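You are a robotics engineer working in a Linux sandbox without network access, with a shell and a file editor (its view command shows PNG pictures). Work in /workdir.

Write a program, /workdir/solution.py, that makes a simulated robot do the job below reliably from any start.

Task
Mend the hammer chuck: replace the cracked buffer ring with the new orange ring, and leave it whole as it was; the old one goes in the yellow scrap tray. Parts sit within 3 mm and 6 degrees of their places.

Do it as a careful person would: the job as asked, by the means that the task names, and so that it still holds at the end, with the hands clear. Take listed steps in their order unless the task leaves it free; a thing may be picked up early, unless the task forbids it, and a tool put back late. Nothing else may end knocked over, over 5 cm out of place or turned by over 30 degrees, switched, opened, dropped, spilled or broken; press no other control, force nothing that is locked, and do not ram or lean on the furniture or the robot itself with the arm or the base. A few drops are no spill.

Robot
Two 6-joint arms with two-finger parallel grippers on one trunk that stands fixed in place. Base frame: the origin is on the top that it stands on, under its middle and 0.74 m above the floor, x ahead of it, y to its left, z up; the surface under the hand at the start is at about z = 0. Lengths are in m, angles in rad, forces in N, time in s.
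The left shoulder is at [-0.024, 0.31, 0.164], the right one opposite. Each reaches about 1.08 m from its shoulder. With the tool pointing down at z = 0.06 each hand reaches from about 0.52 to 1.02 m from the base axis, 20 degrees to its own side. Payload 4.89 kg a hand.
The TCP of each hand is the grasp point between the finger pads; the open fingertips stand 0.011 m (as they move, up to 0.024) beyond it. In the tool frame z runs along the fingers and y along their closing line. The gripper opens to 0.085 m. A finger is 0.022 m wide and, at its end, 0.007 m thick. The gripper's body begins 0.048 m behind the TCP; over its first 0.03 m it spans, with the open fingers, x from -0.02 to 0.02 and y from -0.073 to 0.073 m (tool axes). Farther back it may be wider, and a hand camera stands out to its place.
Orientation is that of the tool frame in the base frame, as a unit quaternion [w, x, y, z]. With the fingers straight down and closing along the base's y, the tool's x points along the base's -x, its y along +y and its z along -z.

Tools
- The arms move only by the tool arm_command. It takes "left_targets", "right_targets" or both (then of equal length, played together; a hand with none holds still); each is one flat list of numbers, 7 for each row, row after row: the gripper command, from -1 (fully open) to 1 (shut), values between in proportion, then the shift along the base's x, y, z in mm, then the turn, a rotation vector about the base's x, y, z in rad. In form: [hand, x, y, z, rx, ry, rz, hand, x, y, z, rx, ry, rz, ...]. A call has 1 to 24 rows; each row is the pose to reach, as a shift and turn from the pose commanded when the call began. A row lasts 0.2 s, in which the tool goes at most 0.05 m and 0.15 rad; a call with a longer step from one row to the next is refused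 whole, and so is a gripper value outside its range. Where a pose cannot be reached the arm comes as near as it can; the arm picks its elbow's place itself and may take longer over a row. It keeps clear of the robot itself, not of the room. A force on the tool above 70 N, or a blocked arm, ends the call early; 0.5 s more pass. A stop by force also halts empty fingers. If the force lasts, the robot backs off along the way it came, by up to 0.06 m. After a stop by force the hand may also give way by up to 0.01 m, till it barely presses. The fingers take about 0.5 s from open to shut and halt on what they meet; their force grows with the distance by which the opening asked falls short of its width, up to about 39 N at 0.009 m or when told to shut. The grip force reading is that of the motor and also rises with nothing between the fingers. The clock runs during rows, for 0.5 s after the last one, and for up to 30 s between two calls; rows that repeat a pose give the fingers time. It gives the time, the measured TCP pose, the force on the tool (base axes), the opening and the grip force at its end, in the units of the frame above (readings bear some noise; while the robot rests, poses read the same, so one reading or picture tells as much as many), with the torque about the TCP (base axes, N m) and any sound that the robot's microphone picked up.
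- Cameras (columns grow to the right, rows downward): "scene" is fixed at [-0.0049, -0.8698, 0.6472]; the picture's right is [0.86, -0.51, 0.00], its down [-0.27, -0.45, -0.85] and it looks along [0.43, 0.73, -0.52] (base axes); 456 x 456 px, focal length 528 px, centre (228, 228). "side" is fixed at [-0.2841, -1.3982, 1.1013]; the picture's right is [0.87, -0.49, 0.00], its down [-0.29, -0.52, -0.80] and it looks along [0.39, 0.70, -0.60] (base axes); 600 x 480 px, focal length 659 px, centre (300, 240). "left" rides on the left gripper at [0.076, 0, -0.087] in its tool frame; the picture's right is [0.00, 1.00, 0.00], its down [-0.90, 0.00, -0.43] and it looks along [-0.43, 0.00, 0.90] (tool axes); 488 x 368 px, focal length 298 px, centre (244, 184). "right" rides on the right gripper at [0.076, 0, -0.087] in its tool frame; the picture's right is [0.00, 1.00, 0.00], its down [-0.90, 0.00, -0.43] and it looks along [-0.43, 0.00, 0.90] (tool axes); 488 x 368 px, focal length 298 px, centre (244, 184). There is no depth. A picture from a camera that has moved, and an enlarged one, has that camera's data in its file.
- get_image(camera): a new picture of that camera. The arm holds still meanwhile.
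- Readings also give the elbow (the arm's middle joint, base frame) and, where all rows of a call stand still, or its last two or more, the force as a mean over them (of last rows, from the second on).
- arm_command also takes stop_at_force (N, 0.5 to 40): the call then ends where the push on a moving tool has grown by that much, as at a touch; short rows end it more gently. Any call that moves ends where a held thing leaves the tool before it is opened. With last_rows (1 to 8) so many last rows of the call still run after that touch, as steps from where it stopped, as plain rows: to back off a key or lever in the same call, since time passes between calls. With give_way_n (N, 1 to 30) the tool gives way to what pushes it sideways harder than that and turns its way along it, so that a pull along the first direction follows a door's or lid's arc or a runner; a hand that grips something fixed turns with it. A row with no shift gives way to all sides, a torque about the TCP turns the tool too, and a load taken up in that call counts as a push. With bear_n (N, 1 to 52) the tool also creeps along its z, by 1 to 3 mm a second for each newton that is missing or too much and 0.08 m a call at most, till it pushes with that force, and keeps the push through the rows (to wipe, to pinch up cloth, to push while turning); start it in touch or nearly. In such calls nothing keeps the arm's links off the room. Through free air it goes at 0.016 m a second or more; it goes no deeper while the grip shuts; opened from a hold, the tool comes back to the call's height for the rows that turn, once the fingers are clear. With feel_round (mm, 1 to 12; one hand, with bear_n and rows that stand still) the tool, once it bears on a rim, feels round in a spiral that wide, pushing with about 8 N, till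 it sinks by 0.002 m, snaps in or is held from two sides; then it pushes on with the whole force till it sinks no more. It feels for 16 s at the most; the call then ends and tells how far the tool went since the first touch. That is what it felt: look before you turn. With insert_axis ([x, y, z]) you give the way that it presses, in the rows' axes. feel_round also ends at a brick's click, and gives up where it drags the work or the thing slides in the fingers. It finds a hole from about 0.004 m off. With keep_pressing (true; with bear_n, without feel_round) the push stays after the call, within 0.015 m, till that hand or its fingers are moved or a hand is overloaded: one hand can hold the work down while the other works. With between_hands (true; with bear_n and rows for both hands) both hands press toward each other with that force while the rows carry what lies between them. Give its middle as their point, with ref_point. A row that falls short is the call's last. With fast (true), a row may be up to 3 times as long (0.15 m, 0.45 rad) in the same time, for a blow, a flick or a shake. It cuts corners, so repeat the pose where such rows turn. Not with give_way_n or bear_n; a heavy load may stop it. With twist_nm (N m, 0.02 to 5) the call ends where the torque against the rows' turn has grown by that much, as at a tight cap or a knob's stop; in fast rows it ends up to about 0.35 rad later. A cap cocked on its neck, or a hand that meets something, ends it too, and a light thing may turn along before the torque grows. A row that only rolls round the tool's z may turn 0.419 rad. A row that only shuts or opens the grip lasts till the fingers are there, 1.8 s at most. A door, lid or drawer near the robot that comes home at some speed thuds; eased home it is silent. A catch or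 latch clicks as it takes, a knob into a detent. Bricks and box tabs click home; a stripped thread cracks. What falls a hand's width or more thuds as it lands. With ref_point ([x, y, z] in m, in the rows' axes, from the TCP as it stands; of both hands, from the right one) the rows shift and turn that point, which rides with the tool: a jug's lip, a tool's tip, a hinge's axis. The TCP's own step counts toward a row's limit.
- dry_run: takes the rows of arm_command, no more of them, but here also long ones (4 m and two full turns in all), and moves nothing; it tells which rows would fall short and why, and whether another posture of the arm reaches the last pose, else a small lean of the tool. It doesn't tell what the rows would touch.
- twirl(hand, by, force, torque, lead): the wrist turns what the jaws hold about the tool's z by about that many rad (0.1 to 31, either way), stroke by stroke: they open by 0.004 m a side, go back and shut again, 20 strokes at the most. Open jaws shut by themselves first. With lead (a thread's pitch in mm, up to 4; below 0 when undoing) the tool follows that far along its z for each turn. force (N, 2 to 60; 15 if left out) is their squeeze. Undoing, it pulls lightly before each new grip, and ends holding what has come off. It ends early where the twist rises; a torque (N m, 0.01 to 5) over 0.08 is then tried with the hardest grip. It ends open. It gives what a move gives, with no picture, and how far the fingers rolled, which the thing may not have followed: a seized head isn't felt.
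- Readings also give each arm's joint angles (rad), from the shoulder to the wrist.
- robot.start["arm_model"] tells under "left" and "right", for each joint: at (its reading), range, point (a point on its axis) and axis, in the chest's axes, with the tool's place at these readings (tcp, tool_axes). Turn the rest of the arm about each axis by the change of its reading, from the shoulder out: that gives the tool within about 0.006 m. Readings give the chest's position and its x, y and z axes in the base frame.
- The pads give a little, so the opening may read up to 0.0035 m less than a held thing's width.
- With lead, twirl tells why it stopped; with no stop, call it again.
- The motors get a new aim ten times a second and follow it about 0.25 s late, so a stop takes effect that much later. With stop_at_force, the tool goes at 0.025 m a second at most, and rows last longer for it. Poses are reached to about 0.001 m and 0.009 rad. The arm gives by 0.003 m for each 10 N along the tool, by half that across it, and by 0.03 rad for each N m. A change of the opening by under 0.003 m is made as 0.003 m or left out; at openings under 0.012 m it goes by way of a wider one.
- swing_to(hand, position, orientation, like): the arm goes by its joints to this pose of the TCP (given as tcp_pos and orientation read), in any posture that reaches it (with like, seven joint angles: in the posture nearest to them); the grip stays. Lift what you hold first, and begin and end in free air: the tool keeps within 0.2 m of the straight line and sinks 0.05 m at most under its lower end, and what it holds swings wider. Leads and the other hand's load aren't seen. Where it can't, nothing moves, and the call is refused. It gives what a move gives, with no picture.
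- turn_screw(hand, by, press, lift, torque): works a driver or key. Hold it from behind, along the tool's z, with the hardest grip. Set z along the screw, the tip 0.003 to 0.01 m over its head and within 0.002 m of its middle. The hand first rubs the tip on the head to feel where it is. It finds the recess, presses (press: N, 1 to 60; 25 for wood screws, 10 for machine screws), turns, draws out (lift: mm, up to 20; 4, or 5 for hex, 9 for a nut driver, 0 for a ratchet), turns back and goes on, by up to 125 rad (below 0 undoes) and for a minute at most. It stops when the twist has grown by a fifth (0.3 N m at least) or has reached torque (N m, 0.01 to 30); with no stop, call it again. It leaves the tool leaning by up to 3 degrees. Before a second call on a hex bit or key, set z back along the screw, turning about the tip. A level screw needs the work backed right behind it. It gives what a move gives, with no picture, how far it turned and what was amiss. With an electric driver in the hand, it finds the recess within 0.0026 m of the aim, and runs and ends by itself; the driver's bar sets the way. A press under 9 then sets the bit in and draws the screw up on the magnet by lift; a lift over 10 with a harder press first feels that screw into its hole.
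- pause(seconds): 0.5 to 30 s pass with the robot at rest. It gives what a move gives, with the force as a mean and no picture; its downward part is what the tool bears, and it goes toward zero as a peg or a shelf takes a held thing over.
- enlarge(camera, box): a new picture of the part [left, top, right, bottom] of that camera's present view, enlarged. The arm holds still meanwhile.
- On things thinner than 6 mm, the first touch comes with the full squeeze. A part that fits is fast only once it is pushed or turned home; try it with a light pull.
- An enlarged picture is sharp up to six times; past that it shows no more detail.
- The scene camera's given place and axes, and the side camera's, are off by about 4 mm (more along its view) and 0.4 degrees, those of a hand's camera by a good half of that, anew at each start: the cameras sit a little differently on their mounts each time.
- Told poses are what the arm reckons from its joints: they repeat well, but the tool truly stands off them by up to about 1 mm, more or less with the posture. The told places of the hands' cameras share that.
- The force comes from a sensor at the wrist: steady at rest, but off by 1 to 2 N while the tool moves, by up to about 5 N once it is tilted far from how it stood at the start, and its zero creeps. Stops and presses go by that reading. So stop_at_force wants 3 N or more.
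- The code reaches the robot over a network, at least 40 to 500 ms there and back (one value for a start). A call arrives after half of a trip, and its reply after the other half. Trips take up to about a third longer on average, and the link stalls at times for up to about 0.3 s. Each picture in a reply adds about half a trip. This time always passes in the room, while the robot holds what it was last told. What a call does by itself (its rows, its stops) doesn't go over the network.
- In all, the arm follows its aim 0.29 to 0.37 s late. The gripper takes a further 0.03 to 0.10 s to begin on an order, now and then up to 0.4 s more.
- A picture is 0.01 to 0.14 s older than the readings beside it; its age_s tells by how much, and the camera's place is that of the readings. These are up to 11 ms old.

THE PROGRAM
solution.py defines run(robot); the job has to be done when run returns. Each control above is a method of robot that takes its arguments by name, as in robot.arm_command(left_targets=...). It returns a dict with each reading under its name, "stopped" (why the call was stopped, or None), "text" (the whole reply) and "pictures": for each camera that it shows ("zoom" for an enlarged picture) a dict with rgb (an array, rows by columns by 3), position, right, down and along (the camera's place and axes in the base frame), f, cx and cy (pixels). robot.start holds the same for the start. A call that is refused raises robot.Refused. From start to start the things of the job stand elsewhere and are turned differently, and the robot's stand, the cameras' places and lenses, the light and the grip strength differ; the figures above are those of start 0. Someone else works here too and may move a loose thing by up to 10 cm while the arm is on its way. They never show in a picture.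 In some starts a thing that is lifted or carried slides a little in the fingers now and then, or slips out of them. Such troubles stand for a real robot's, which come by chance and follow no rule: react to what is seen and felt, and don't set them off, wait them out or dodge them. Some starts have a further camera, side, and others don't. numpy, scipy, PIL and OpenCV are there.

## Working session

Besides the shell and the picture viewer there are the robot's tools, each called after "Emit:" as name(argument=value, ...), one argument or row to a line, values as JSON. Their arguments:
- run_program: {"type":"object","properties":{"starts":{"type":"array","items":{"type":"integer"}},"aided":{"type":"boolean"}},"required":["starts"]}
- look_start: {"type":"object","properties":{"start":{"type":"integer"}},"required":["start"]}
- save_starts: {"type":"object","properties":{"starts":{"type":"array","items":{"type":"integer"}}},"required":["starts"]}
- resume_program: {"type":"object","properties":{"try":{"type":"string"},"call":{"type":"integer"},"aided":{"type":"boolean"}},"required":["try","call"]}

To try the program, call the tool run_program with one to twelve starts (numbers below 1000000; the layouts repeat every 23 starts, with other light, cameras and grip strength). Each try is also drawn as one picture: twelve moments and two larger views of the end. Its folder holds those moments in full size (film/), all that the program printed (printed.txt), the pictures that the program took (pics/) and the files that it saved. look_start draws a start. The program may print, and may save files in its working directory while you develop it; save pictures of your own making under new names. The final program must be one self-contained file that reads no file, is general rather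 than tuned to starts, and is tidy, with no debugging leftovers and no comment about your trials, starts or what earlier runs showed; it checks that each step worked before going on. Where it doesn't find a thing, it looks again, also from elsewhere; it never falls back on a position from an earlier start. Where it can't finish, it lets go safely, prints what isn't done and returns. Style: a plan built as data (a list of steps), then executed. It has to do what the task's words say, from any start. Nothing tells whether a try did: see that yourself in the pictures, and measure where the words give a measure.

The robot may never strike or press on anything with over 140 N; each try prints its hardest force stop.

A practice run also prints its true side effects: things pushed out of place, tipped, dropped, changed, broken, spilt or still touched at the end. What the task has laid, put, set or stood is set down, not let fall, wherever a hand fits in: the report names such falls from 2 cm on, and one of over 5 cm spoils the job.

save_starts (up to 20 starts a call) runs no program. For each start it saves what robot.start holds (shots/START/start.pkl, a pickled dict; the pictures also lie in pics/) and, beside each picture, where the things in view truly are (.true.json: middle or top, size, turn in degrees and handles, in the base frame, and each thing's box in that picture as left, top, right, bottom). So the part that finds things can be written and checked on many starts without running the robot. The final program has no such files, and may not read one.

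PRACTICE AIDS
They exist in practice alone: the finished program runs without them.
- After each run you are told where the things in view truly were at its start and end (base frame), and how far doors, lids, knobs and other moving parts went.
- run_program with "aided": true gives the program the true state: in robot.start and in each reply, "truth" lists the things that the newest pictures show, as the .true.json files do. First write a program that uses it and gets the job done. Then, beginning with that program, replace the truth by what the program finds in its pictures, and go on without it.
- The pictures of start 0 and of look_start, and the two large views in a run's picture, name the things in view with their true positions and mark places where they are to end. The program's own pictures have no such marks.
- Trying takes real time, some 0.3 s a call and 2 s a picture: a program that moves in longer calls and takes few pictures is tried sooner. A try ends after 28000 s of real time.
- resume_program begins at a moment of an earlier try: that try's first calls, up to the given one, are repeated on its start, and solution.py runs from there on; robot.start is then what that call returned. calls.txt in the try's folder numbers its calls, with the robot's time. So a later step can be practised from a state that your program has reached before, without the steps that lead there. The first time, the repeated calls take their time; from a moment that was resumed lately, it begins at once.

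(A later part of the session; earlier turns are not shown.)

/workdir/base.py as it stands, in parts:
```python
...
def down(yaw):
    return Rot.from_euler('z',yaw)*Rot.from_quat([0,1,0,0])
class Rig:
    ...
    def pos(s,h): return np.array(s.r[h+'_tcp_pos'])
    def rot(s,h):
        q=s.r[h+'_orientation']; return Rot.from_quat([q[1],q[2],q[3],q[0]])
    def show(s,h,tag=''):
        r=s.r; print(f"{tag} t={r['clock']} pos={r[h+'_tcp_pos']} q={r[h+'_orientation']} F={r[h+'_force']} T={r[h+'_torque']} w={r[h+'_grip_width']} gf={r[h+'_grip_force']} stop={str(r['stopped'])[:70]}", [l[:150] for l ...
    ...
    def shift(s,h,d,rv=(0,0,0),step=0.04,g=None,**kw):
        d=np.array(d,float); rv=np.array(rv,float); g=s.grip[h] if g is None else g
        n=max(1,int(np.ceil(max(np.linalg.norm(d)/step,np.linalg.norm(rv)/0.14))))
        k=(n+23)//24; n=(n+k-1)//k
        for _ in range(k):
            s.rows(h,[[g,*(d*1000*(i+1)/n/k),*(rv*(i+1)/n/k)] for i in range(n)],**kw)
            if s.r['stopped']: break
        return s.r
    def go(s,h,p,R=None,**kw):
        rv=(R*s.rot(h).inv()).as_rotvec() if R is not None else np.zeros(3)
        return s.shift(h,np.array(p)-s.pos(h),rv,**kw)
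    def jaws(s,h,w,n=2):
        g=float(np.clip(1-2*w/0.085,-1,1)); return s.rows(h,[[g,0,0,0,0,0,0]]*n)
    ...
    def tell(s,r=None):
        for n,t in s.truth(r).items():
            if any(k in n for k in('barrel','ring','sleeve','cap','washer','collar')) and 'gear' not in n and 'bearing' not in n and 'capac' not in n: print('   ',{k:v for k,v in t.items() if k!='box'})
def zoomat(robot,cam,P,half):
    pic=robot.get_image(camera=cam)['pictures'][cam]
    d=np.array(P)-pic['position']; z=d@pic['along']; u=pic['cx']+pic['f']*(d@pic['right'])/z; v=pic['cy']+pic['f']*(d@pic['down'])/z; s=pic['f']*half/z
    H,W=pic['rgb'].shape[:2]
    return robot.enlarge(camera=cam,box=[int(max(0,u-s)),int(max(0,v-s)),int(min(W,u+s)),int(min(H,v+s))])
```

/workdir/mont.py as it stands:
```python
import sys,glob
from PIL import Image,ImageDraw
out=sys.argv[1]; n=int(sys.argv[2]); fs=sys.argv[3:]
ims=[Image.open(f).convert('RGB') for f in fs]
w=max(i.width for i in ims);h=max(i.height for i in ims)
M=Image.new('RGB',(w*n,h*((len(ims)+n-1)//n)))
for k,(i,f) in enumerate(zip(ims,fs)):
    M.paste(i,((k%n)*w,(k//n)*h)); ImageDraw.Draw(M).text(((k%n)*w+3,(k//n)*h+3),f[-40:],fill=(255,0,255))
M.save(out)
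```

Emit:
resume_program(
  try="runs/006_start0",
  call=45,
  aided=true,
)

```text
start 0: the program ran to its end; ended at 145 s after 56 calls; force stops 0; side effects: th old buffer is still touched; picture: runs/007_start0/film.png
truly, at the start (base frame, m): hammer nose barrel middle [0.394, -0.145, 0.064], turned -63.0 degrees; orange ring middle [0.321, -0.308, 0.007], turned 14.0 degrees; grey grip sleeve middle [0.394, -0.145, 0.083], turned -63.0 degrees; black dust cap middle [0.394, -0.145, 0.12], turned -63.0 degrees; scrap tray top [0.471, -0.37, 0.004], turned -90.0 degrees; hammer chuck leaflet middle [0.64, -0.2, 0.133], turned -93.0 degrees; gearbox end cover middle [0.503, -0.6, 0.008], turned -90.0 degrees; short bronze ring gear middle [0.416, -0.6, 0.007], turned -90.0 degrees; yellow scrap tray middle [0.471, -0.37, 0.015], turned -90.0 degrees; upper drill shell middle [0.392, 0.118, 0.012], turned -90.0 degrees; tall black ring gear middle [0.326, -0.6, 0.01], turned -90.0 degrees; large ball bearing middle [0.426, -0.73, 0.005], turned -90.0 degrees; gearbox housing middle [0.336, -0.72, 0.038], turned -90.0 degrees; grey terminal block middle [0.491, 0.215, 0.015], turned -90.0 degrees; drill battery middle [0.259, 0.165, 0.024], turned -90.0 degrees; green control board middle [0.491, 0.275, 0.016], turned -90.0 degrees
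truly, at the end (base frame, m): hammer nose barrel middle [0.394, -0.146, 0.085], turned -63.0 degrees; orange ring middle [0.321, -0.308, 0.007], turned 14.0 degrees; bronze stop ring middle [0.4, -0.251, 0.005], turned -63.0 degrees; grey grip sleeve middle [0.269, -0.16, 0.025], turned -62.0 degrees; black dust cap middle [0.27, -0.06, 0.012], turned -63.0 degrees; cracked buffer ring middle [0.394, -0.146, 0.153], turned -63.0 degrees; scrap tray top [0.471, -0.37, 0.004], turned -90.0 degrees; hammer chuck leaflet middle [0.64, -0.2, 0.133], turned -93.0 degrees; yellow scrap tray middle [0.471, -0.37, 0.015], turned -90.0 degrees; upper drill shell middle [0.392, 0.118, 0.012], turned -90.0 degrees; grey terminal block middle [0.491, 0.215, 0.015], turned -90.0 degrees; green control board middle [0.491, 0.275, 0.016], turned -90.0 degrees; cordless drill leaflet middle [0.637, 0.345, 0.133], turned -90.0 degrees; drill battery middle [0.259, 0.165, 0.024], turned -90.0 degrees; blue capacitor middle [0.491, 0.33, 0.015], turned -90.0 degrees; lower drill shell middle [0.337, 0.316, 0.018], turned -90.0 degrees
1] F=[-0.1, 0.1, 0.1] T=[-0.03, 0.0, 0.01] w=0.0467 gf=38.7 stop=stopped in row 7 (right hand): the force on the tool changed by as muc []
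    {'name': 'hammer nose barrel', 'centre': [0.394, -0.145, 0.064], 'size': [0.092, 0.092, 0.128], 'yaw': -63.0, 'tilt': 0, 'foot_top_z': [0.0, 0.128]}
    {'name': 'orange ring', 'centre': [0.321, -0.308, 0.007], 'size': [0.048, 0.048, 0.014], 'yaw': 14.0, 'tilt': 0, 'foot_top_z': [0.0, 0.014]}
    {'name': 'bronze stop ring', 'centre': [0.4, -0.251, 0.005], 'size': [0.047, 0.047, 0.009], 'yaw': -63.0, 'tilt': 0, 'foot_top_z': [0.0, 0.009]}
    {'name': 'grey grip sleeve', 'centre': [0.269, -0.16, 0.025], 'size': [0.058, 0.058, 0.05], 'yaw': -62.0, 'tilt': 0, 'foot_top_z': [0.0, 0.05]}
    {'name': 'black dust cap', 'centre': [0.27, -0.06, 0.012], 'size': [0.044, 0.044, 0.024], 'yaw': -63.0, 'tilt': 0, 'foot_top_z': [0.0, 0.024]}
    {'name': 'cracked buffer ring', 'centre': [0.394, -0.146, 0.069], 'size': [0.048, 0.048, 0.014], 'yaw': -63.0, 'tilt': 0, 'foot_top_z': [0.062, 0.076]}
down t=135.2 pos=[0.3944, -0.145, 0.0849] q=[-0.002, 0.002, 1.0, 0.0] F=[0.0, -0.2, -0.3] T=[0.02, 0.0, 0.01] w=0.0619 gf=0.0 stop=None []
grip t=136.7 pos=[0.3944, -0.145, 0.0849] q=[-0.002, 0.002, 1.0, 0.0] F=[0.2, 0.1, -0.6] T=[-0.02, 0.02, 0.02] w=0.0481 gf=39.0 stop=None []
up t=139.0 pos=[0.3943, -0.145, 0.0891] q=[-0.002, 0.002, 1.0, 0.0] F=[0.2, 0.4, -1.3] T=[-0.05, 0.03, -0.01] w=0.0481 gf=38.6 stop=None []
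up t=142.3 pos=[0.3943, -0.1451, 0.1693] q=[-0.004, 0.002, 1.0, -0.001] F=[-0.2, 0.1, -13.7] T=[-0.02, -0.03, 0.0] w=0.0456 gf=38.0 stop=None []
    {'name': 'hammer nose barrel', 'centre': [0.394, -0.146, 0.086], 'size': [0.092, 0.092, 0.128], 'yaw': -63.0, 'tilt': 0, 'foot_top_z': [0.022, 0.15]}
    {'name': 'orange ring', 'centre': [0.321, -0.308, 0.007], 'size': [0.048, 0.048, 0.014], 'yaw': 14.0, 'tilt': 0, 'foot_top_z': [0.0, 0.014]}
    {'name': 'bronze stop ring', 'centre': [0.4, -0.251, 0.005], 'size': [0.047, 0.047, 0.009], 'yaw': -63.0, 'tilt': 0, 'foot_top_z': [0.0, 0.009]}
    {'name': 'grey grip sleeve', 'centre': [0.269, -0.16, 0.025], 'size': [0.058, 0.058, 0.05], 'yaw': -62.0, 'tilt': 0, 'foot_top_z': [0.0, 0.05]}
    {'name': 'black dust cap', 'centre': [0.27, -0.06, 0.012], 'size': [0.044, 0.044, 0.024], 'yaw': -63.0, 'tilt': 0, 'foot_top_z': [0.0, 0.024]}
    {'name': 'cracked buffer ring', 'centre': [0.394, -0.146, 0.153], 'size': [0.048, 0.048, 0.014], 'yaw': -63.0, 'tilt': 0, 'foot_top_z': [0.146, 0.16]}
```

```bash
cd /workdir; grep -v "{'name" runs/007_start0/printed.txt | cut -c1-230 ; python3 mont.py pics/a.png 3 $(ls runs/007_start0/pics/*zoom.png | tail -6); ls runs/007_start0/pics/*.png; tail -22 runs/007_start0/calls.txt
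```

```text
touch 0.085 t=72.2 pos=[0.401, -0.2497, 0.0147] q=[-0.001, -0.002, 1.0, 0.001] F=[-0.1, -0.8, 0.0] T=[0.1, 0.03, 0.01] w=0.0851 gf=0.1 stop=stopped in row 10 (right hand): the force on the tool changed by as mu []
touch 0.070 t=79.0 pos=[0.3996, -0.2501, 0.0161] q=[-0.001, -0.002, 1.0, 0.0] F=[-0.2, -0.2, 0.4] T=[0.01, -0.04, 0.02] w=0.0699 gf=0.1 stop=stopped in row 9 (right hand): the force on the tool changed by as muc []
touch 0.058 t=85.4 pos=[0.4003, -0.2502, 0.0193] q=[0.001, 0.002, 1.0, -0.001] F=[0.6, -0.6, 0.8] T=[0.06, 0.09, 0.01] w=0.058 gf=0.1 stop=stopped in row 8 (right hand): the force on the tool changed by as muc []
touch 0.047 t=91.6 pos=[0.4, -0.2497, 0.0213] q=[-0.002, -0.003, 1.0, 0.0] F=[0.3, -0.1, 0.6] T=[0.0, 0.01, 0.02] w=0.0471 gf=0.0 stop=stopped in row 6 (right hand): the force on the tool changed by as muc []
touch 0.030 t=97.7 pos=[0.4003, -0.2497, 0.0235] q=[0.002, 0.002, 1.0, -0.002] F=[-0.2, 0.0, 0.4] T=[-0.02, -0.01, 0.01] w=0.03 gf=0.1 stop=stopped in row 6 (right hand): the force on the tool changed by as muc []
touch 0.008 t=103.6 pos=[0.3995, -0.2506, 0.0243] q=[0.002, 0.002, 1.0, 0.001] F=[0.4, -0.6, 0.6] T=[0.05, 0.03, 0.01] w=0.0084 gf=0.1 stop=stopped in row 5 (right hand): the force on the tool changed by as muc []
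down t=111.8 pos=[0.3936, -0.1457, 0.0991] q=[0.001, -0.003, 1.0, 0.002] F=[0.0, 0.1, -0.2] T=[-0.04, 0.01, 0.02] w=0.0619 gf=0.1 stop=None []
grip t=114.1 pos=[0.3937, -0.1454, 0.0993] q=[0.001, -0.003, 1.0, 0.002] F=[-0.3, 0.1, 0.0] T=[-0.02, -0.03, 0.01] w=0.0467 gf=38.8 stop=None []
up t=117.8 pos=[0.3931, -0.1455, 0.1688] q=[0.001, -0.003, 1.0, 0.002] F=[0.1, 0.1, -1.6] T=[-0.03, 0.02, -0.01] w=0.0467 gf=38.9 stop=None []
touch t=124.6 pos=[0.3999, -0.2504, 0.0235] q=[-0.001, 0.001, 1.0, 0.001] F=[-0.1, 0.1, 0.1] T=[-0.03, 0.0, 0.01] w=0.0467 gf=38.7 stop=stopped in row 7 (right hand): the force on the tool changed by as muc []
down t=135.2 pos=[0.3944, -0.145, 0.0849] q=[-0.002, 0.002, 1.0, 0.0] F=[0.0, -0.2, -0.3] T=[0.02, 0.0, 0.01] w=0.0619 gf=0.0 stop=None []
grip t=136.7 pos=[0.3944, -0.145, 0.0849] q=[-0.002, 0.002, 1.0, 0.0] F=[0.2, 0.1, -0.6] T=[-0.02, 0.02, 0.02] w=0.0481 gf=39.0 stop=None []
up t=139.0 pos=[0.3943, -0.145, 0.0891] q=[-0.002, 0.002, 1.0, 0.0] F=[0.2, 0.4, -1.3] T=[-0.05, 0.03, -0.01] w=0.0481 gf=38.6 stop=None []
up t=142.3 pos=[0.3943, -0.1451, 0.1693] q=[-0.004, 0.002, 1.0, -0.001] F=[-0.2, 0.1, -13.7] T=[-0.02, -0.03, 0.0] w=0.0456 gf=38.0 stop=None []
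runs/007_start0/pics/058_zoom.png
runs/007_start0/pics/099_scene.png
runs/007_start0/pics/100_zoom.png
runs/007_start0/pics/102_right.png
runs/007_start0/pics/103_zoom.png
runs/007_start0/pics/112_right.png
runs/007_start0/pics/113_zoom.png
runs/007_start0/pics/118_scene.png
runs/007_start0/pics/119_zoom.png
runs/007_start0/pics/122_right.png
runs/007_start0/pics/123_zoom.png
runs/007_start0/pics/124_scene.png
runs/007_start0/pics/125_zoom.png
80 117.8 s arm_command
81 118.1 s get_image
82 118.7 s enlarge
83 120.5 s arm_command
84 122.3 s arm_command
85 124.6 s arm_command
86 126.2 s arm_command
87 128.1 s arm_command
88 129.7 s arm_command
89 130.1 s get_image
90 130.7 s enlarge
91 132.5 s arm_command
92 135.2 s arm_command
93 136.7 s arm_command
94 137.1 s get_image
95 137.6 s enlarge
96 139.0 s arm_command
97 142.3 s arm_command
98 142.6 s get_image
99 143.2 s enlarge
100 143.8 s get_image
101 144.4 s enlarge
```

View /workdir/pics/a.png

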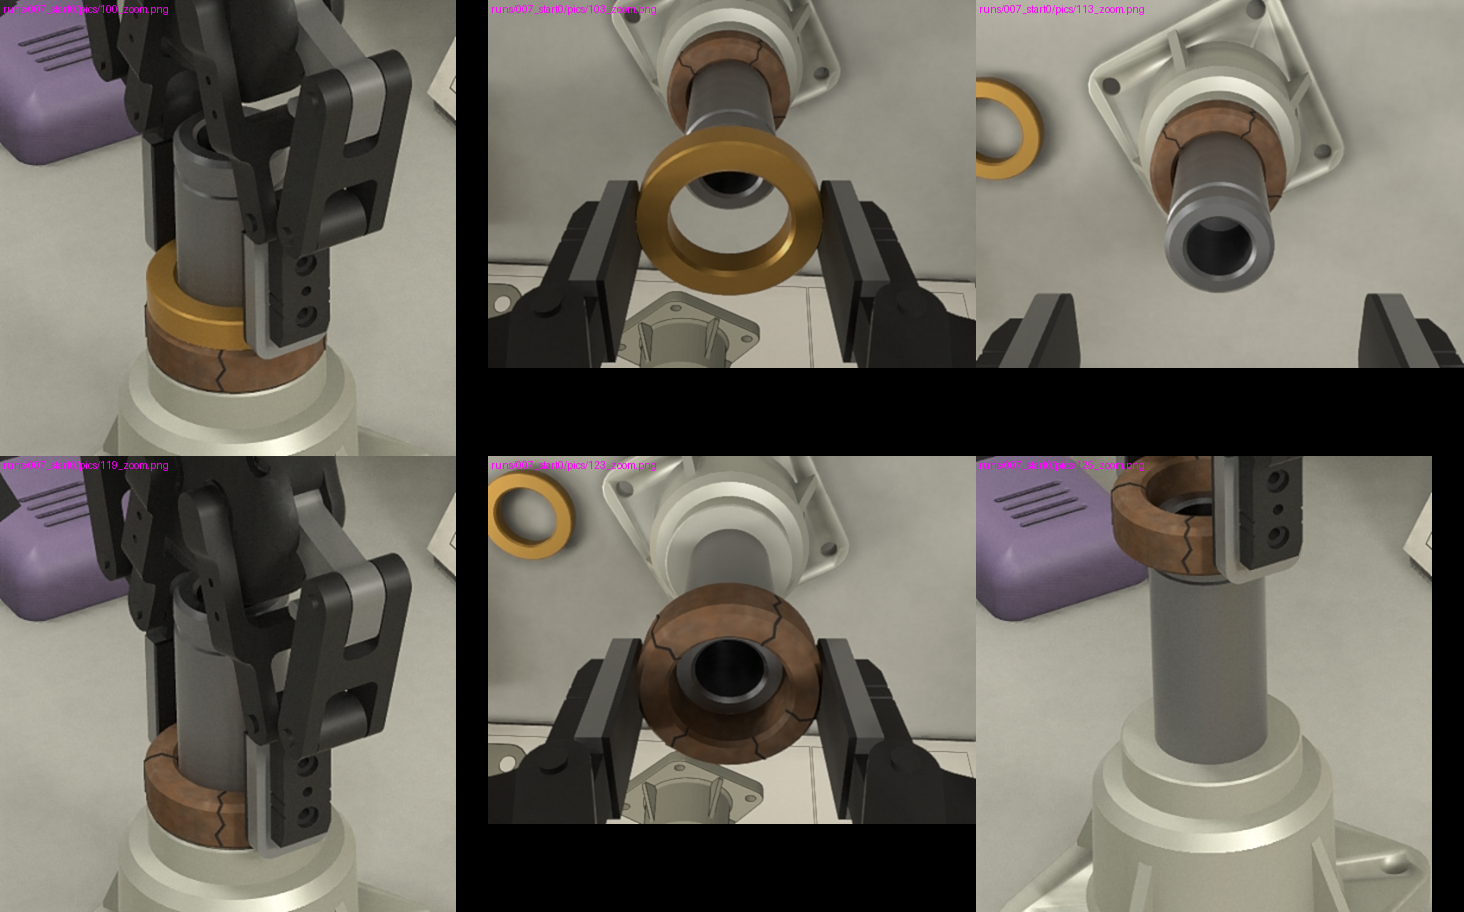

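```bash
cd /workdir; cat > body.py <<'E'
def run(robot):
    g=Rig(robot); h='right'; g.r=robot.pause(seconds=0.5)
    c=np.array([0.394,-0.145])
    g.jaws(h,0.047); g.show(h,'grip')
    for i in range(9):
        g.shift(h,[0,0,0.01],step=0.005); g.show(h,'up')
    g.tell(zoomat(robot,'right',[*c,0.14],0.05))
    g.go(h,[0.471,-0.37,0.17],down(0)); g.go(h,[0.471,-0.37,0.04],down(0))
    g.shift(h,[0,0,-0.02],step=0.002,stop_at_force=4); g.show(h,'touch'); g.jaws(h,0.058); g.shift(h,[0,0,0.12])
    g.go(h,[0.321,-0.308,0.12],down(0)); g.tell(zoomat(robot,'right',[0.321,-0.308,0.01],0.06)); g.jaws(h,0.065)
    g.go(h,[0.321,-0.308,0.0235],down(0))
    for w in (0.049,0.048,0.047,0.046,0.045,0.043,0.04,0.0):
        g.jaws(h,w,3); g.show(h,'ask %.3f'%w); g.shift(h,[0,0,0.01]); g.show(h,'  lifted'); g.tell()
        if w in(0.047,0.0): zoomat(robot,'right',[0.321,-0.308,0.02],0.04)
        g.shift(h,[0,0,-0.01]); g.jaws(h,0.06)
E
cat base.py body.py > solution.py
```

```text
(no output)
```

Emit:
resume_program(
  try="runs/007_start0",
  call=92,
  aided=true,
)

```text
start 0: the program ran to its end; ended at 219 s after 59 calls; force stops 0; side effects: none; picture: runs/008_start0/film.png
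truly, at the start (base frame, m): hammer nose barrel middle [0.394, -0.145, 0.064], turned -63.0 degrees; orange ring middle [0.321, -0.308, 0.007], turned 14.0 degrees; grey grip sleeve middle [0.394, -0.145, 0.083], turned -63.0 degrees; black dust cap middle [0.394, -0.145, 0.12], turned -63.0 degrees; scrap tray top [0.471, -0.37, 0.004], turned -90.0 degrees; hammer chuck leaflet middle [0.64, -0.2, 0.133], turned -93.0 degrees; gearbox end cover middle [0.503, -0.6, 0.008], turned -90.0 degrees; short bronze ring gear middle [0.416, -0.6, 0.007], turned -90.0 degrees; yellow scrap tray middle [0.471, -0.37, 0.015], turned -90.0 degrees; upper drill shell middle [0.392, 0.118, 0.012], turned -90.0 degrees; tall black ring gear middle [0.326, -0.6, 0.01], turned -90.0 degrees; large ball bearing middle [0.426, -0.73, 0.005], turned -90.0 degrees; gearbox housing middle [0.336, -0.72, 0.038], turned -90.0 degrees; grey terminal block middle [0.491, 0.215, 0.015], turned -90.0 degrees; drill battery middle [0.259, 0.165, 0.024], turned -90.0 degrees; green control board middle [0.491, 0.275, 0.016], turned -90.0 degrees
truly, at the end (base frame, m): hammer nose barrel middle [0.394, -0.145, 0.064], turned -63.0 degrees; orange ring middle [0.32, -0.308, 0.007], turned 14.0 degrees; bronze stop ring middle [0.4, -0.251, 0.005], turned -63.0 degrees; grey grip sleeve middle [0.269, -0.16, 0.025], turned -62.0 degrees; black dust cap middle [0.27, -0.06, 0.012], turned -63.0 degrees; cracked buffer ring middle [0.471, -0.37, 0.011], turned -63.0 degrees; scrap tray top [0.471, -0.37, 0.004], turned -90.0 degrees; yellow scrap tray middle [0.471, -0.37, 0.015], turned -90.0 degrees; tall black ring gear middle [0.326, -0.6, 0.01], turned -90.0 degrees; short bronze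 ring gear middle [0.416, -0.6, 0.007], turned -90.0 degrees; upper drill shell middle [0.392, 0.118, 0.012], turned -90.0 degrees; grey terminal block middle [0.491, 0.215, 0.015], turned -90.0 degrees; hammer chuck leaflet middle [0.64, -0.2, 0.133], turned -93.0 degrees; gearbox end cover middle [0.503, -0.6, 0.008], turned -90.0 degrees; green control board middle [0.491, 0.275, 0.016], turned -90.0 degrees; cordless drill leaflet middle [0.637, 0.345, 0.133], turned -90.0 degrees
e': [0.471, -0.37, 0.011], 'size': [0.048, 0.048, 0.014], 'yaw': -63.0, 'tilt': 0, 'foot_top_z': [0.004, 0.018]}
ask 0.040 t=207.3 pos=[0.3209, -0.3076, 0.024] q=[0.001, -0.001, 1.0, 0.0] F=[0.0, -0.5, 1.0] T=[0.02, -0.02, 0.0] w=0.0416 gf=3.6 stop=None []
  lifted t=208.6 pos=[0.3206, -0.3078, 0.0338] q=[0.001, -0.001, 1.0, 0.001] F=[-0.1, -0.2, -1.2] T=[0.0, -0.01, 0.0] w=0.0416 gf=4.1 stop=None []
    {'name': 'hammer nose barrel', 'centre': [0.394, -0.145, 0.064], 'size': [0.092, 0.092, 0.128], 'yaw': -63.0, 'tilt': 0, 'foot_top_z': [0.0, 0.128]}
    {'name': 'orange ring', 'centre': [0.32, -0.308, 0.017], 'size': [0.048, 0.048, 0.014], 'yaw': 14.0, 'tilt': 0, 'foot_top_z': [0.01, 0.024]}
    {'name': 'bronze stop ring', 'centre': [0.4, -0.251, 0.005], 'size': [0.047, 0.047, 0.009], 'yaw': -63.0, 'tilt': 0, 'foot_top_z': [0.0, 0.009]}
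    {'name': 'grey grip sleeve', 'centre': [0.269, -0.16, 0.025], 'size': [0.058, 0.058, 0.05], 'yaw': -62.0, 'tilt': 0, 'foot_top_z': [0.0, 0.05]}
    {'name': 'black dust cap', 'centre': [0.27, -0.06, 0.012], 'size': [0.044, 0.044, 0.024], 'yaw': -63.0, 'tilt': 0, 'foot_top_z': [0.0, 0.024]}
    {'name': 'cracked buffer ring', 'centre': [0.471, -0.37, 0.011], 'size': [0.048, 0.048, 0.014], 'yaw': -63.0, 'tilt': 0, 'foot_top_z': [0.004, 0.018]}
ask 0.000 t=213.3 pos=[0.3204, -0.3077, 0.0248] q=[-0.001, -0.001, 1.0, 0.001] F=[-0.9, 0.2, 2.7] T=[-0.05, 0.0, 0.01] w=0.0279 gf=38.5 stop=None []
  lifted t=214.5 pos=[0.3207, -0.3076, 0.0333] q=[-0.001, -0.001, 1.0, 0.001] F=[-0.2, -0.6, -1.1] T=[0.08, -0.04, -0.01] w=0.0276 gf=38.6 stop=None []
    {'name': 'hammer nose barrel', 'centre': [0.394, -0.145, 0.064], 'size': [0.092, 0.092, 0.128], 'yaw': -63.0, 'tilt': 0, 'foot_top_z': [0.0, 0.128]}
    {'name': 'orange ring', 'centre': [0.32, -0.308, 0.016], 'size': [0.048, 0.048, 0.014], 'yaw': 14.0, 'tilt': 0, 'foot_top_z': [0.009, 0.023]}
    {'name': 'bronze stop ring', 'centre': [0.4, -0.251, 0.005], 'size': [0.047, 0.047, 0.009], 'yaw': -63.0, 'tilt': 0, 'foot_top_z': [0.0, 0.009]}
    {'name': 'grey grip sleeve', 'centre': [0.269, -0.16, 0.025], 'size': [0.058, 0.058, 0.05], 'yaw': -62.0, 'tilt': 0, 'foot_top_z': [0.0, 0.05]}
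    {'name': 'black dust cap', 'centre': [0.27, -0.06, 0.012], 'size': [0.044, 0.044, 0.024], 'yaw': -63.0, 'tilt': 0, 'foot_top_z': [0.0, 0.024]}
    {'name': 'cracked buffer ring', 'centre': [0.471, -0.37, 0.011], 'size': [0.048, 0.048, 0.014], 'yaw': -63.0, 'tilt': 0, 'foot_top_z': [0.004, 0.018]}
```

```bash
cd /workdir; grep -v -E "barrel|bronze|sleeve|black dust|cracked" runs/008_start0/printed.txt | cut -c1-200 ; python3 mont.py pics/a.png 3 $(ls runs/008_start0/pics/*zoom.png | tail -4)
```

```text
grip t=138.2 pos=[0.3943, -0.145, 0.0851] q=[-0.002, 0.002, 1.0, 0.0] F=[0.4, -0.1, -0.2] T=[0.0, 0.06, 0.01] w=0.0481 gf=3.0 stop=None []
up t=139.6 pos=[0.3944, -0.145, 0.0948] q=[-0.002, 0.002, 1.0, 0.0] F=[0.1, 0.0, -1.5] T=[0.01, 0.02, -0.02] w=0.0481 gf=2.9 stop=None []
up t=141.0 pos=[0.3942, -0.1451, 0.1047] q=[-0.002, 0.002, 1.0, 0.0] F=[0.3, -0.4, -1.0] T=[0.06, 0.04, 0.0] w=0.0481 gf=2.2 stop=None []
up t=142.4 pos=[0.3943, -0.1452, 0.115] q=[-0.002, 0.002, 1.0, 0.0] F=[0.0, -0.3, -0.4] T=[0.03, 0.0, -0.01] w=0.0481 gf=2.5 stop=None []
up t=143.9 pos=[0.3942, -0.1448, 0.1247] q=[-0.002, 0.002, 1.0, 0.0] F=[-0.2, -0.2, -1.0] T=[0.02, -0.02, 0.0] w=0.0481 gf=2.7 stop=None []
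up t=145.3 pos=[0.3943, -0.1451, 0.1351] q=[-0.002, 0.002, 1.0, 0.0] F=[0.1, 0.1, -0.9] T=[-0.03, 0.03, 0.0] w=0.0481 gf=3.0 stop=None []
up t=146.8 pos=[0.3942, -0.145, 0.1447] q=[-0.002, 0.002, 1.0, 0.0] F=[-0.1, -0.2, -1.3] T=[0.02, 0.01, -0.01] w=0.0477 gf=0.9 stop=None []
up t=148.2 pos=[0.3944, -0.1449, 0.1549] q=[-0.002, 0.002, 1.0, 0.0] F=[0.1, -0.5, -1.1] T=[0.07, 0.03, 0.0] w=0.0477 gf=1.0 stop=None []
up t=149.7 pos=[0.3944, -0.145, 0.1644] q=[-0.002, 0.002, 1.0, 0.0] F=[0.2, -0.2, -0.6] T=[0.02, 0.04, -0.01] w=0.0471 gf=1.7 stop=None []
up t=151.1 pos=[0.3943, -0.1447, 0.1748] q=[-0.002, 0.002, 1.0, 0.0] F=[0.3, -0.3, -0.7] T=[0.02, 0.05, -0.01] w=0.0477 gf=1.0 stop=None []
    {'name': 'orange ring', 'centre': [0.321, -0.308, 0.007], 'size': [0.048, 0.048, 0.014], 'yaw': 14.0, 'tilt': 0, 'foot_top_z': [0.0, 0.014]}
touch t=159.3 pos=[0.4711, -0.3699, 0.0252] q=[0.002, 0.003, 1.0, -0.001] F=[0.3, -0.7, 1.1] T=[0.07, 0.03, -0.01] w=0.0477 gf=1.8 stop=stopped in row 10 (right hand): the force on the tool changed by
    {'name': 'orange ring', 'centre': [0.321, -0.308, 0.007], 'size': [0.048, 0.048, 0.014], 'yaw': 14.0, 'tilt': 0, 'foot_top_z': [0.0, 0.014]}
ask 0.049 t=170.7 pos=[0.3209, -0.308, 0.0239] q=[-0.001, -0.002, 1.0, 0.001] F=[0.1, -0.3, 0.0] T=[0.03, 0.01, 0.0] w=0.0492 gf=0.1 stop=None []
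  lifted t=171.9 pos=[0.3206, -0.308, 0.0338] q=[0.0, -0.002, 1.0, 0.001] F=[0.3, 0.2, -0.4] T=[-0.03, 0.05, 0.0] w=0.0492 gf=0.0 stop=None []
    {'name': 'orange ring', 'centre': [0.321, -0.308, 0.007], 'size': [0.048, 0.048, 0.014], 'yaw': 14.0, 'tilt': 0, 'foot_top_z': [0.0, 0.014]}
ask 0.048 t=176.6 pos=[0.3206, -0.3079, 0.0237] q=[-0.001, -0.002, 1.0, 0.001] F=[-0.2, 0.2, 0.0] T=[-0.04, -0.02, 0.0] w=0.0485 gf=0.0 stop=None []
  lifted t=177.8 pos=[0.3205, -0.3079, 0.0341] q=[0.0, -0.002, 1.0, 0.001] F=[-0.1, -0.6, -0.7] T=[0.06, -0.01, 0.0] w=0.0485 gf=0.0 stop=None []
    {'name': 'orange ring', 'centre': [0.321, -0.308, 0.007], 'size': [0.048, 0.048, 0.014], 'yaw': 14.0, 'tilt': 0, 'foot_top_z': [0.0, 0.014]}
ask 0.047 t=182.5 pos=[0.3208, -0.3078, 0.0242] q=[-0.001, -0.001, 1.0, 0.001] F=[0.0, 0.7, 0.5] T=[-0.1, 0.0, 0.02] w=0.0477 gf=0.4 stop=None []
  lifted t=183.8 pos=[0.3204, -0.3079, 0.0338] q=[0.0, -0.001, 1.0, 0.001] F=[0.3, 0.3, -0.1] T=[-0.08, 0.06, 0.0] w=0.0477 gf=0.3 stop=None []
    {'name': 'orange ring', 'centre': [0.321, -0.308, 0.017], 'size': [0.048, 0.048, 0.014], 'yaw': 14.0, 'tilt': 0, 'foot_top_z': [0.01, 0.024]}
ask 0.046 t=189.6 pos=[0.3209, -0.3079, 0.024] q=[0.0, -0.001, 1.0, 0.001] F=[0.4, 0.2, 0.0] T=[-0.04, 0.05, 0.01] w=0.0445 gf=2.0 stop=None []
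  lifted t=190.8 pos=[0.3202, -0.3078, 0.034] q=[0.0, -0.001, 1.0, 0.001] F=[-0.4, 0.2, -1.0] T=[-0.04, -0.06, -0.01] w=0.0445 gf=1.9 stop=None []
    {'name': 'orange ring', 'centre': [0.321, -0.308, 0.017], 'size': [0.048, 0.048, 0.014], 'yaw': 14.0, 'tilt': 0, 'foot_top_z': [0.01, 0.024]}
ask 0.045 t=195.4 pos=[0.3208, -0.3079, 0.0239] q=[0.0, -0.001, 1.0, 0.001] F=[0.2, -0.5, 0.4] T=[0.04, 0.03, -0.01] w=0.0456 gf=1.3 stop=None []
  lifted t=196.7 pos=[0.3204, -0.3077, 0.0336] q=[0.0, -0.001, 1.0, 0.001] F=[0.4, -0.1, -1.0] T=[0.01, 0.07, 0.0] w=0.0456 gf=1.2 stop=None []
    {'name': 'orange ring', 'centre': [0.32, -0.308, 0.017], 'size': [0.048, 0.048, 0.014], 'yaw': 14.0, 'tilt': 0, 'foot_top_z': [0.009, 0.024]}
ask 0.043 t=201.3 pos=[0.321, -0.308, 0.0247] q=[0.0, -0.001, 1.0, 0.001] F=[-0.3, -0.3, 2.4] T=[0.0, 0.01, 0.01] w=0.0424 gf=3.7 stop=None []
  lifted t=202.7 pos=[0.3206, -0.3076, 0.0336] q=[0.0, -0.001, 1.0, 0.001] F=[-0.3, 0.0, -1.0] T=[-0.01, -0.03, -0.01] w=0.0424 gf=3.4 stop=None []
    {'name': 'orange ring', 'centre': [0.32, -0.308, 0.016], 'size': [0.048, 0.048, 0.014], 'yaw': 14.0, 'tilt': 0, 'foot_top_z': [0.009, 0.023]}
ask 0.040 t=207.3 pos=[0.3209, -0.3076, 0.024] q=[0.001, -0.001, 1.0, 0.0] F=[0.0, -0.5, 1.0] T=[0.02, -0.02, 0.0] w=0.0416 gf=3.6 stop=None []
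  lifted t=208.6 pos=[0.3206, -0.3078, 0.0338] q=[0.001, -0.001, 1.0, 0.001] F=[-0.1, -0.2, -1.2] T=[0.0, -0.01, 0.0] w=0.0416 gf=4.1 stop=None []
    {'name': 'orange ring', 'centre': [0.32, -0.308, 0.017], 'size': [0.048, 0.048, 0.014], 'yaw': 14.0, 'tilt': 0, 'foot_top_z': [0.01, 0.024]}
ask 0.000 t=213.3 pos=[0.3204, -0.3077, 0.0248] q=[-0.001, -0.001, 1.0, 0.001] F=[-0.9, 0.2, 2.7] T=[-0.05, 0.0, 0.01] w=0.0279 gf=38.5 stop=None []
  lifted t=214.5 pos=[0.3207, -0.3076, 0.0333] q=[-0.001, -0.001, 1.0, 0.001] F=[-0.2, -0.6, -1.1] T=[0.08, -0.04, -0.01] w=0.0276 gf=38.6 stop=None []
    {'name': 'orange ring', 'centre': [0.32, -0.308, 0.016], 'size': [0.048, 0.048, 0.014], 'yaw': 14.0, 'tilt': 0, 'foot_top_z': [0.009, 0.023]}
```

View /workdir/pics/a.png

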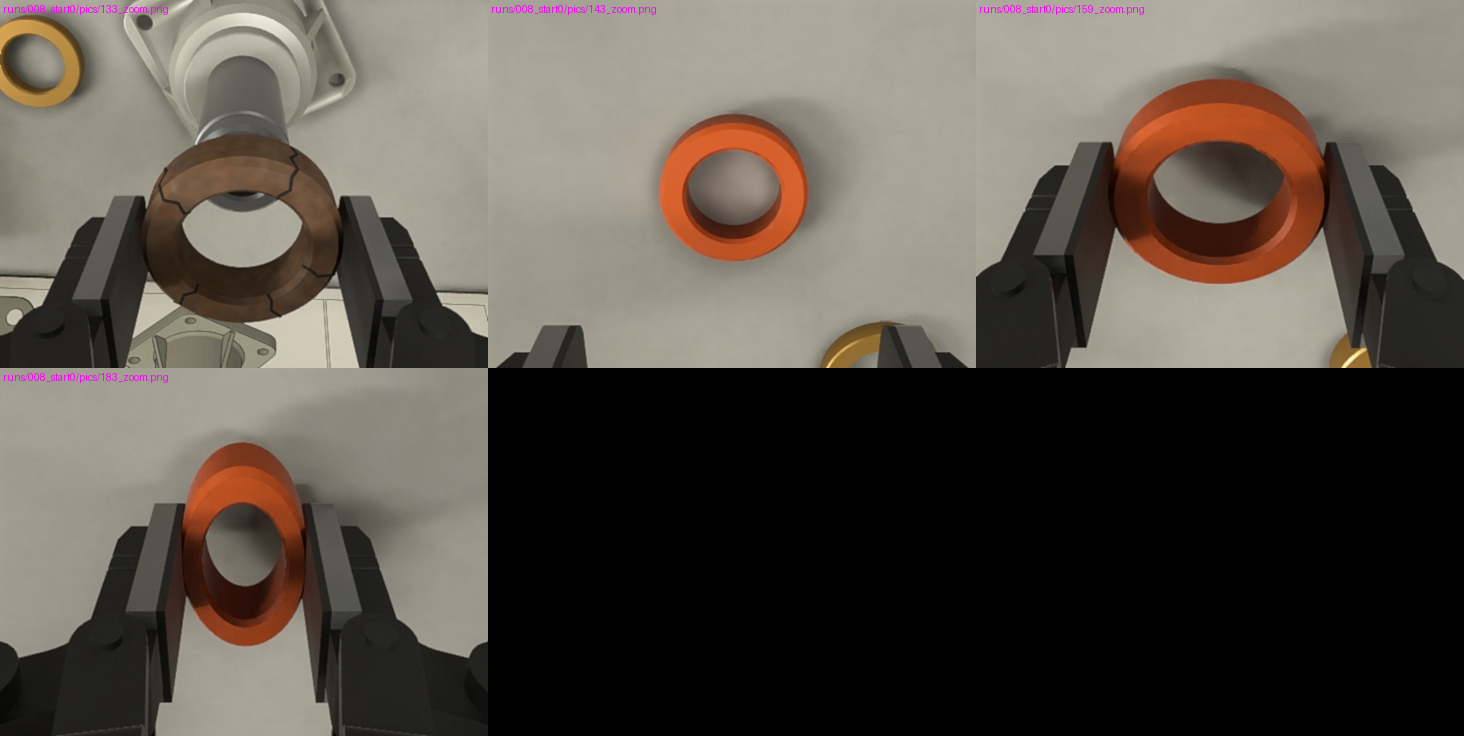

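```bash
cd /workdir; cat > body.py <<'E'
def run(robot):
    g=Rig(robot); h='right'
    g.shift('left',[0,0.3,0.05])
    g.go(h,[0.42,-0.42,0.25],down(0)); g.show(h)
    def dry(h,pts,R):
        rv=(R*g.rot(h).inv()).as_rotvec()
        rows=[]
        for p in pts: rows+=[-0.5,*((np.array(p)-g.pos(h))*1000),*rv]
        return robot.dry_run(**{h+'_targets':[float(x) for x in rows]})
    r=dry(h,[[0.35,-0.42,0.25],[0.35,-0.42,0.02]],down(0)); print(r)
    for yaw in (0,1.57,-1.57,2.6):
      for x in (0.33,0.30,0.28,0.26,0.24,0.22,0.2):
        r=dry(h,[[x,-0.42,0.25],[x,-0.42,0.18],[x,-0.42,0.09],[x,-0.42,0.02]],down(yaw)); print(yaw,x,r['text'])
E
cat base.py body.py > solution.py
```

```text
(no output)
```

Emit:
run_program(
  starts=[13],
  aided=true,
)

```text
start 13: the program ran to its end; ended at 6 s after 31 calls; force stops 0; side effects: none; picture: runs/009_start13/film.png
truly, at the start (base frame, m): hammer nose barrel middle [0.377, -0.146, 0.064], turned -107.0 degrees; orange ring middle [0.199, -0.407, 0.007], turned -154.0 degrees; grey grip sleeve middle [0.377, -0.146, 0.083], turned -107.0 degrees; black dust cap middle [0.377, -0.146, 0.12], turned -107.0 degrees; scrap tray top [0.375, -0.33, 0.004], turned 31.0 degrees; short bronze ring gear middle [0.416, -0.6, 0.007], turned -90.0 degrees; tall black ring gear middle [0.326, -0.6, 0.01], turned -90.0 degrees; gearbox end cover middle [0.503, -0.6, 0.008], turned -90.0 degrees; gearbox housing middle [0.336, -0.72, 0.038], turned -90.0 degrees; large ball bearing middle [0.426, -0.73, 0.005], turned -90.0 degrees; hammer chuck leaflet middle [0.598, -0.246, 0.133], turned -85.0 degrees; upper drill shell middle [0.392, 0.118, 0.012], turned -90.0 degrees; mixer gearbox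 leaflet middle [0.648, -0.845, 0.133], turned -90.0 degrees; yellow scrap tray middle [0.375, -0.33, 0.015], turned 31.0 degrees; grey terminal block middle [0.491, 0.215, 0.015], turned -90.0 degrees
truly, at the end (base frame, m): hammer nose barrel middle [0.377, -0.146, 0.064], turned -107.0 degrees; orange ring middle [0.199, -0.407, 0.007], turned -154.0 degrees; grey grip sleeve middle [0.377, -0.146, 0.083], turned -107.0 degrees; black dust cap middle [0.377, -0.146, 0.12], turned -107.0 degrees; scrap tray top [0.375, -0.33, 0.004], turned 31.0 degrees; yellow scrap tray middle [0.375, -0.33, 0.015], turned 31.0 degrees; hammer chuck leaflet middle [0.598, -0.246, 0.133], turned -85.0 degrees; short bronze ring gear middle [0.416, -0.6, 0.007], turned -90.0 degrees; tall black ring gear middle [0.326, -0.6, 0.01], turned -90.0 degrees; gearbox end cover middle [0.503, -0.6, 0.008], turned -90.0 degrees; cordless drill leaflet middle [0.637, 0.345, 0.133], turned -90.0 degrees; grey terminal block middle [0.491, 0.215, 0.015], turned -90.0 degrees; green control board middle [0.491, 0.275, 0.016], turned -90.0 degrees; upper drill shell middle [0.392, 0.118, 0.012], turned -90.0 degrees; blue capacitor middle [0.491, 0.33, 0.015], turned -90.0 degrees; gearbox housing middle [0.336, -0.72, 0.038], turned -90.0 degrees
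0.262, 0.0] rad about the base axes)
-1.57 0.26 right hand would fall short: row 4 (row 4: the arm would meet the robot's body; short by 0.051 m and 0.0 rad; another posture of the arm reaches the last pose)
-1.57 0.24 right hand would fall short: row 2, 3, 4 (row 2: the arm would meet the robot's body; short by 0.022 m and 0.0 rad; no clear posture reaches the last pose from here; it does with the tool turned by [0.0, 0.262, 0.0] rad about the base axes)
-1.57 0.22 right hand would fall short: row 2, 3, 4 (row 2: the arm would meet the robot's body; short by 0.054 m and 0.0 rad; no clear posture reaches the last pose from here; it does with the tool turned by [0.0, 0.524, 0.0] rad about the base axes)
-1.57 0.2 right hand would fall short: row 1, 2, 3, 4 (row 1: the arm would meet the robot's body; short by 0.014 m and 0.105 rad; no clear posture reaches the last pose from here)
2.6 0.33 right hand would fall short: row 2, 3, 4 (row 2: joint 6 at its end (1 is at the shoulder); short by 0.058 m and 0.035 rad; another posture of the arm reaches the last pose)
2.6 0.3 right hand would fall short: row 1, 2, 3, 4 (row 1: joint 6 at its end (1 is at the shoulder); short by 0.006 m and 0.105 rad; another posture of the arm reaches the last pose)
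2.6 0.28 right hand would fall short: row 1, 2, 3, 4 (row 1: joint 6 at its end (1 is at the shoulder); short by 0.009 m and 0.14 rad; no clear posture reaches the last pose from here; it does with the tool turned by [-0.262, -0.07, 0.0] rad about the base axes)
2.6 0.26 right hand would fall short: row 1, 2, 3, 4 (row 1: joint 6 at its end (1 is at the shoulder); short by 0.013 m and 0.192 rad; another posture of the arm reaches the last pose)
2.6 0.24 right hand would fall short: row 1, 2, 3, 4 (row 1: joint 6 at its end (1 is at the shoulder); short by 0.019 m and 0.262 rad; no clear posture reaches the last pose from here; it does with the tool turned by [-0.262, -0.07, 0.0] rad about the base axes)
2.6 0.22 right hand would fall short: row 1, 2, 3, 4 (row 1: joint 6 at its end (1 is at the shoulder); short by 0.026 m and 0.332 rad; no clear posture reaches the last pose from here; it does with the tool turned by [-0.227, 0.14, 0.0] rad about the base axes)
2.6 0.2 right hand would fall short: row 1, 2, 3, 4 (row 1: joint 6 at its end (1 is at the shoulder); short by 0.034 m and 0.401 rad; no clear posture reaches the last pose from here; it does with the tool turned by [-0.454, 0.262, 0.0] rad about the base axes)
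```

```bash
cd /workdir; cat runs/009_start13/printed.txt | cut -c1-700; python3 -c "
import pickle,numpy as np
from PIL import Image
w,h=600,480
M=Image.new('RGB',(w*3,h*3))
for k,i in enumerate([1,3,4,7,8,13,15,17,19]):
    s=pickle.load(open(f'shots/{i}/start.pkl','rb'))
    M.paste(Image.fromarray(s['pictures']['side']['rgb']),((k%3)*w,(k//3)*h))
M.save(f'pics/m_side.png')
"
```

```text
 t=4.0 pos=[0.4193, -0.4201, 0.2498] q=[0.001, 0.0, 1.0, -0.002] F=[0.2, -0.6, 0.3] T=[0.09, 0.01, 0.02] w=0.0853 gf=0.0 stop=None []
{'stopped': None, 'text': 'every row is in reach', 'every row is in reach': '', 'truth': [{'name': 'hammer nose barrel', 'centre': [0.377, -0.146, 0.064], 'size': [0.092, 0.092, 0.128], 'yaw': -107.0, 'tilt': 0, 'foot_top_z': [0.0, 0.128]}, {'name': 'orange ring', 'centre': [0.199, -0.407, 0.007], 'size': [0.048, 0.048, 0.014], 'yaw': -154.0, 'tilt': 0, 'foot_top_z': [0.0, 0.014]}, {'name': 'grey grip sleeve', 'centre': [0.377, -0.146, 0.083], 'size': [0.058, 0.058, 0.05], 'yaw': -107.0, 'tilt': 0, 'foot_top_z': [0.058, 0.108]}, {'name': 'black dust cap', 'centre': [0.377, -0.146, 0.12], 'size': [0.044, 0.044, 0.024], 'yaw': -107.0, 'tilt': 0, 'foot_top_z': [0.108, 0.132]}, {'name': 'scrap t
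0 0.33 every row is in reach
0 0.3 right hand would fall short: row 4 (row 4: the arm would meet the robot's body; short by 0.018 m and 0.0 rad; no clear posture reaches the last pose from here; it does with the tool turned by [-0.192, 0.192, 0.0] rad about the base axes)
0 0.28 right hand would fall short: row 4 (row 4: the arm would meet the robot's body; short by 0.037 m and 0.0 rad; no clear posture reaches the last pose from here; it does with the tool turned by [-0.192, 0.192, 0.0] rad about the base axes)
0 0.26 right hand would fall short: row 4 (row 4: the arm would meet the robot's body; short by 0.05 m and 0.0 rad; another posture of the arm reaches the last pose)
0 0.24 right hand would fall short: row 2, 3, 4 (row 2: the arm would meet the robot's body; short by 0.032 m and 0.0 rad; no clear posture reaches the last pose from here; it does with the tool turned by [-0.262, 0.0, 0.0] rad about the base axes)
0 0.22 right hand would fall short: row 2, 3, 4 (row 2: the arm would meet the robot's body; short by 0.067 m and 0.0 rad; no clear posture reaches the last pose from here; it does with the tool turned by [-0.367, 0.367, 0.0] rad about the base axes)
0 0.2 right hand would fall short: row 1, 2, 3, 4 (row 1: the arm would meet the robot's body; short by 0.017 m and 0.0 rad; no clear posture reaches the last pose from here; it does with the tool turned by [0.0, 0.524, 0.0] rad about the base axes)
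1.57 0.33 every row is in reach
1.57 0.3 right hand would fall short: row 4 (row 4: the arm would meet the robot's body; short by 0.018 m and 0.0 rad; no clear posture reaches the last pose from here; it does with the tool turned by [0.0, -0.262, 0.0] rad about the base axes)
1.57 0.28 right hand would fall short: row 4 (row 4: the arm would meet the robot's body; short by 0.037 m and 0.0 rad; no clear posture reaches the last pose from here; it does with the tool turned by [-0.192, -0.192, 0.0] rad about the base axes)
1.57 0.26 right hand would fall short: row 4 (row 4: the arm would meet the robot's body; short by 0.05 m and 0.0 rad; another posture of the arm reaches the last pose)
1.57 0.24 right hand would fall short: row 2, 3, 4 (row 2: the arm would meet the robot's body; short by 0.016 m and 0.0 rad; no clear posture reaches the last pose from here; it does with the tool turned by [-0.262, 0.0, 0.0] rad about the base axes)
1.57 0.22 right hand would fall short: row 2, 3, 4 (row 2: the arm would meet the robot's body; short by 0.052 m and 0.0 rad; no clear posture reaches the last pose from here; it does with the tool turned by [-0.367, 0.367, 0.0] rad about the base axes)
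1.57 0.2 right hand would fall short: row 1, 2, 3, 4 (row 1: the arm would meet the robot's body; short by 0.012 m and 0.087 rad; no clear posture reaches the last pose from here)
-1.57 0.33 every row is in reach
-1.57 0.3 right hand would fall short: row 4 (row 4: the arm would meet the robot's body; short by 0.019 m and 0.0 rad; no clear posture reaches the last pose from here; it does with the tool turned by [0.0, 0.262, 0.0] rad about the base axes)
-1.57 0.28 right hand would fall short: row 4 (row 4: the arm would meet the robot's body; short by 0.038 m and 0.0 rad; no clear posture reaches the last pose from here; it does with the tool turned by [0.0, 0.262, 0.0] rad about the base axes)
-1.57 0.26 right hand would fall short: row 4 (row 4: the arm would meet the robot's body; short by 0.051 m and 0.0 rad; another posture of the arm reaches the last pose)
-1.57 0.24 right hand would fall short: row 2, 3, 4 (row 2: the arm would meet the robot's body; short by 0.022 m and 0.0 rad; no clear posture reaches the last pose from here; it does with the tool turned by [0.0, 0.262, 0.0] rad about the base axes)
-1.57 0.22 right hand would fall short: row 2, 3, 4 (row 2: the arm would meet the robot's body; short by 0.054 m and 0.0 rad; no clear posture reaches the last pose from here; it does with the tool turned by [0.0, 0.524, 0.0] rad about the base axes)
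-1.57 0.2 right hand would fall short: row 1, 2, 3, 4 (row 1: the arm would meet the robot's body; short by 0.014 m and 0.105 rad; no clear posture reaches the last pose from here)
2.6 0.33 right hand would fall short: row 2, 3, 4 (row 2: joint 6 at its end (1 is at the shoulder); short by 0.058 m and 0.035 rad; another posture of the arm reaches the last pose)
2.6 0.3 right hand would fall short: row 1, 2, 3, 4 (row 1: joint 6 at its end (1 is at the shoulder); short by 0.006 m and 0.105 rad; another posture of the arm reaches the last pose)
2.6 0.28 right hand would fall short: row 1, 2, 3, 4 (row 1: joint 6 at its end (1 is at the shoulder); short by 0.009 m and 0.14 rad; no clear posture reaches the last pose from here; it does with the tool turned by [-0.262, -0.07, 0.0] rad about the base axes)
2.6 0.26 right hand would fall short: row 1, 2, 3, 4 (row 1: joint 6 at its end (1 is at the shoulder); short by 0.013 m and 0.192 rad; another posture of the arm reaches the last pose)
2.6 0.24 right hand would fall short: row 1, 2, 3, 4 (row 1: joint 6 at its end (1 is at the shoulder); short by 0.019 m and 0.262 rad; no clear posture reaches the last pose from here; it does with the tool turned by [-0.262, -0.07, 0.0] rad about the base axes)
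2.6 0.22 right hand would fall short: row 1, 2, 3, 4 (row 1: joint 6 at its end (1 is at the shoulder); short by 0.026 m and 0.332 rad; no clear posture reaches the last pose from here; it does with the tool turned by [-0.227, 0.14, 0.0] rad about the base axes)
2.6 0.2 right hand would fall short: row 1, 2, 3, 4 (row 1: joint 6 at its end (1 is at the shoulder); short by 0.034 m and 0.401 rad; no clear posture reaches the last pose from here; it does with the tool turned by [-0.454, 0.262, 0.0] rad about the base axes)
```

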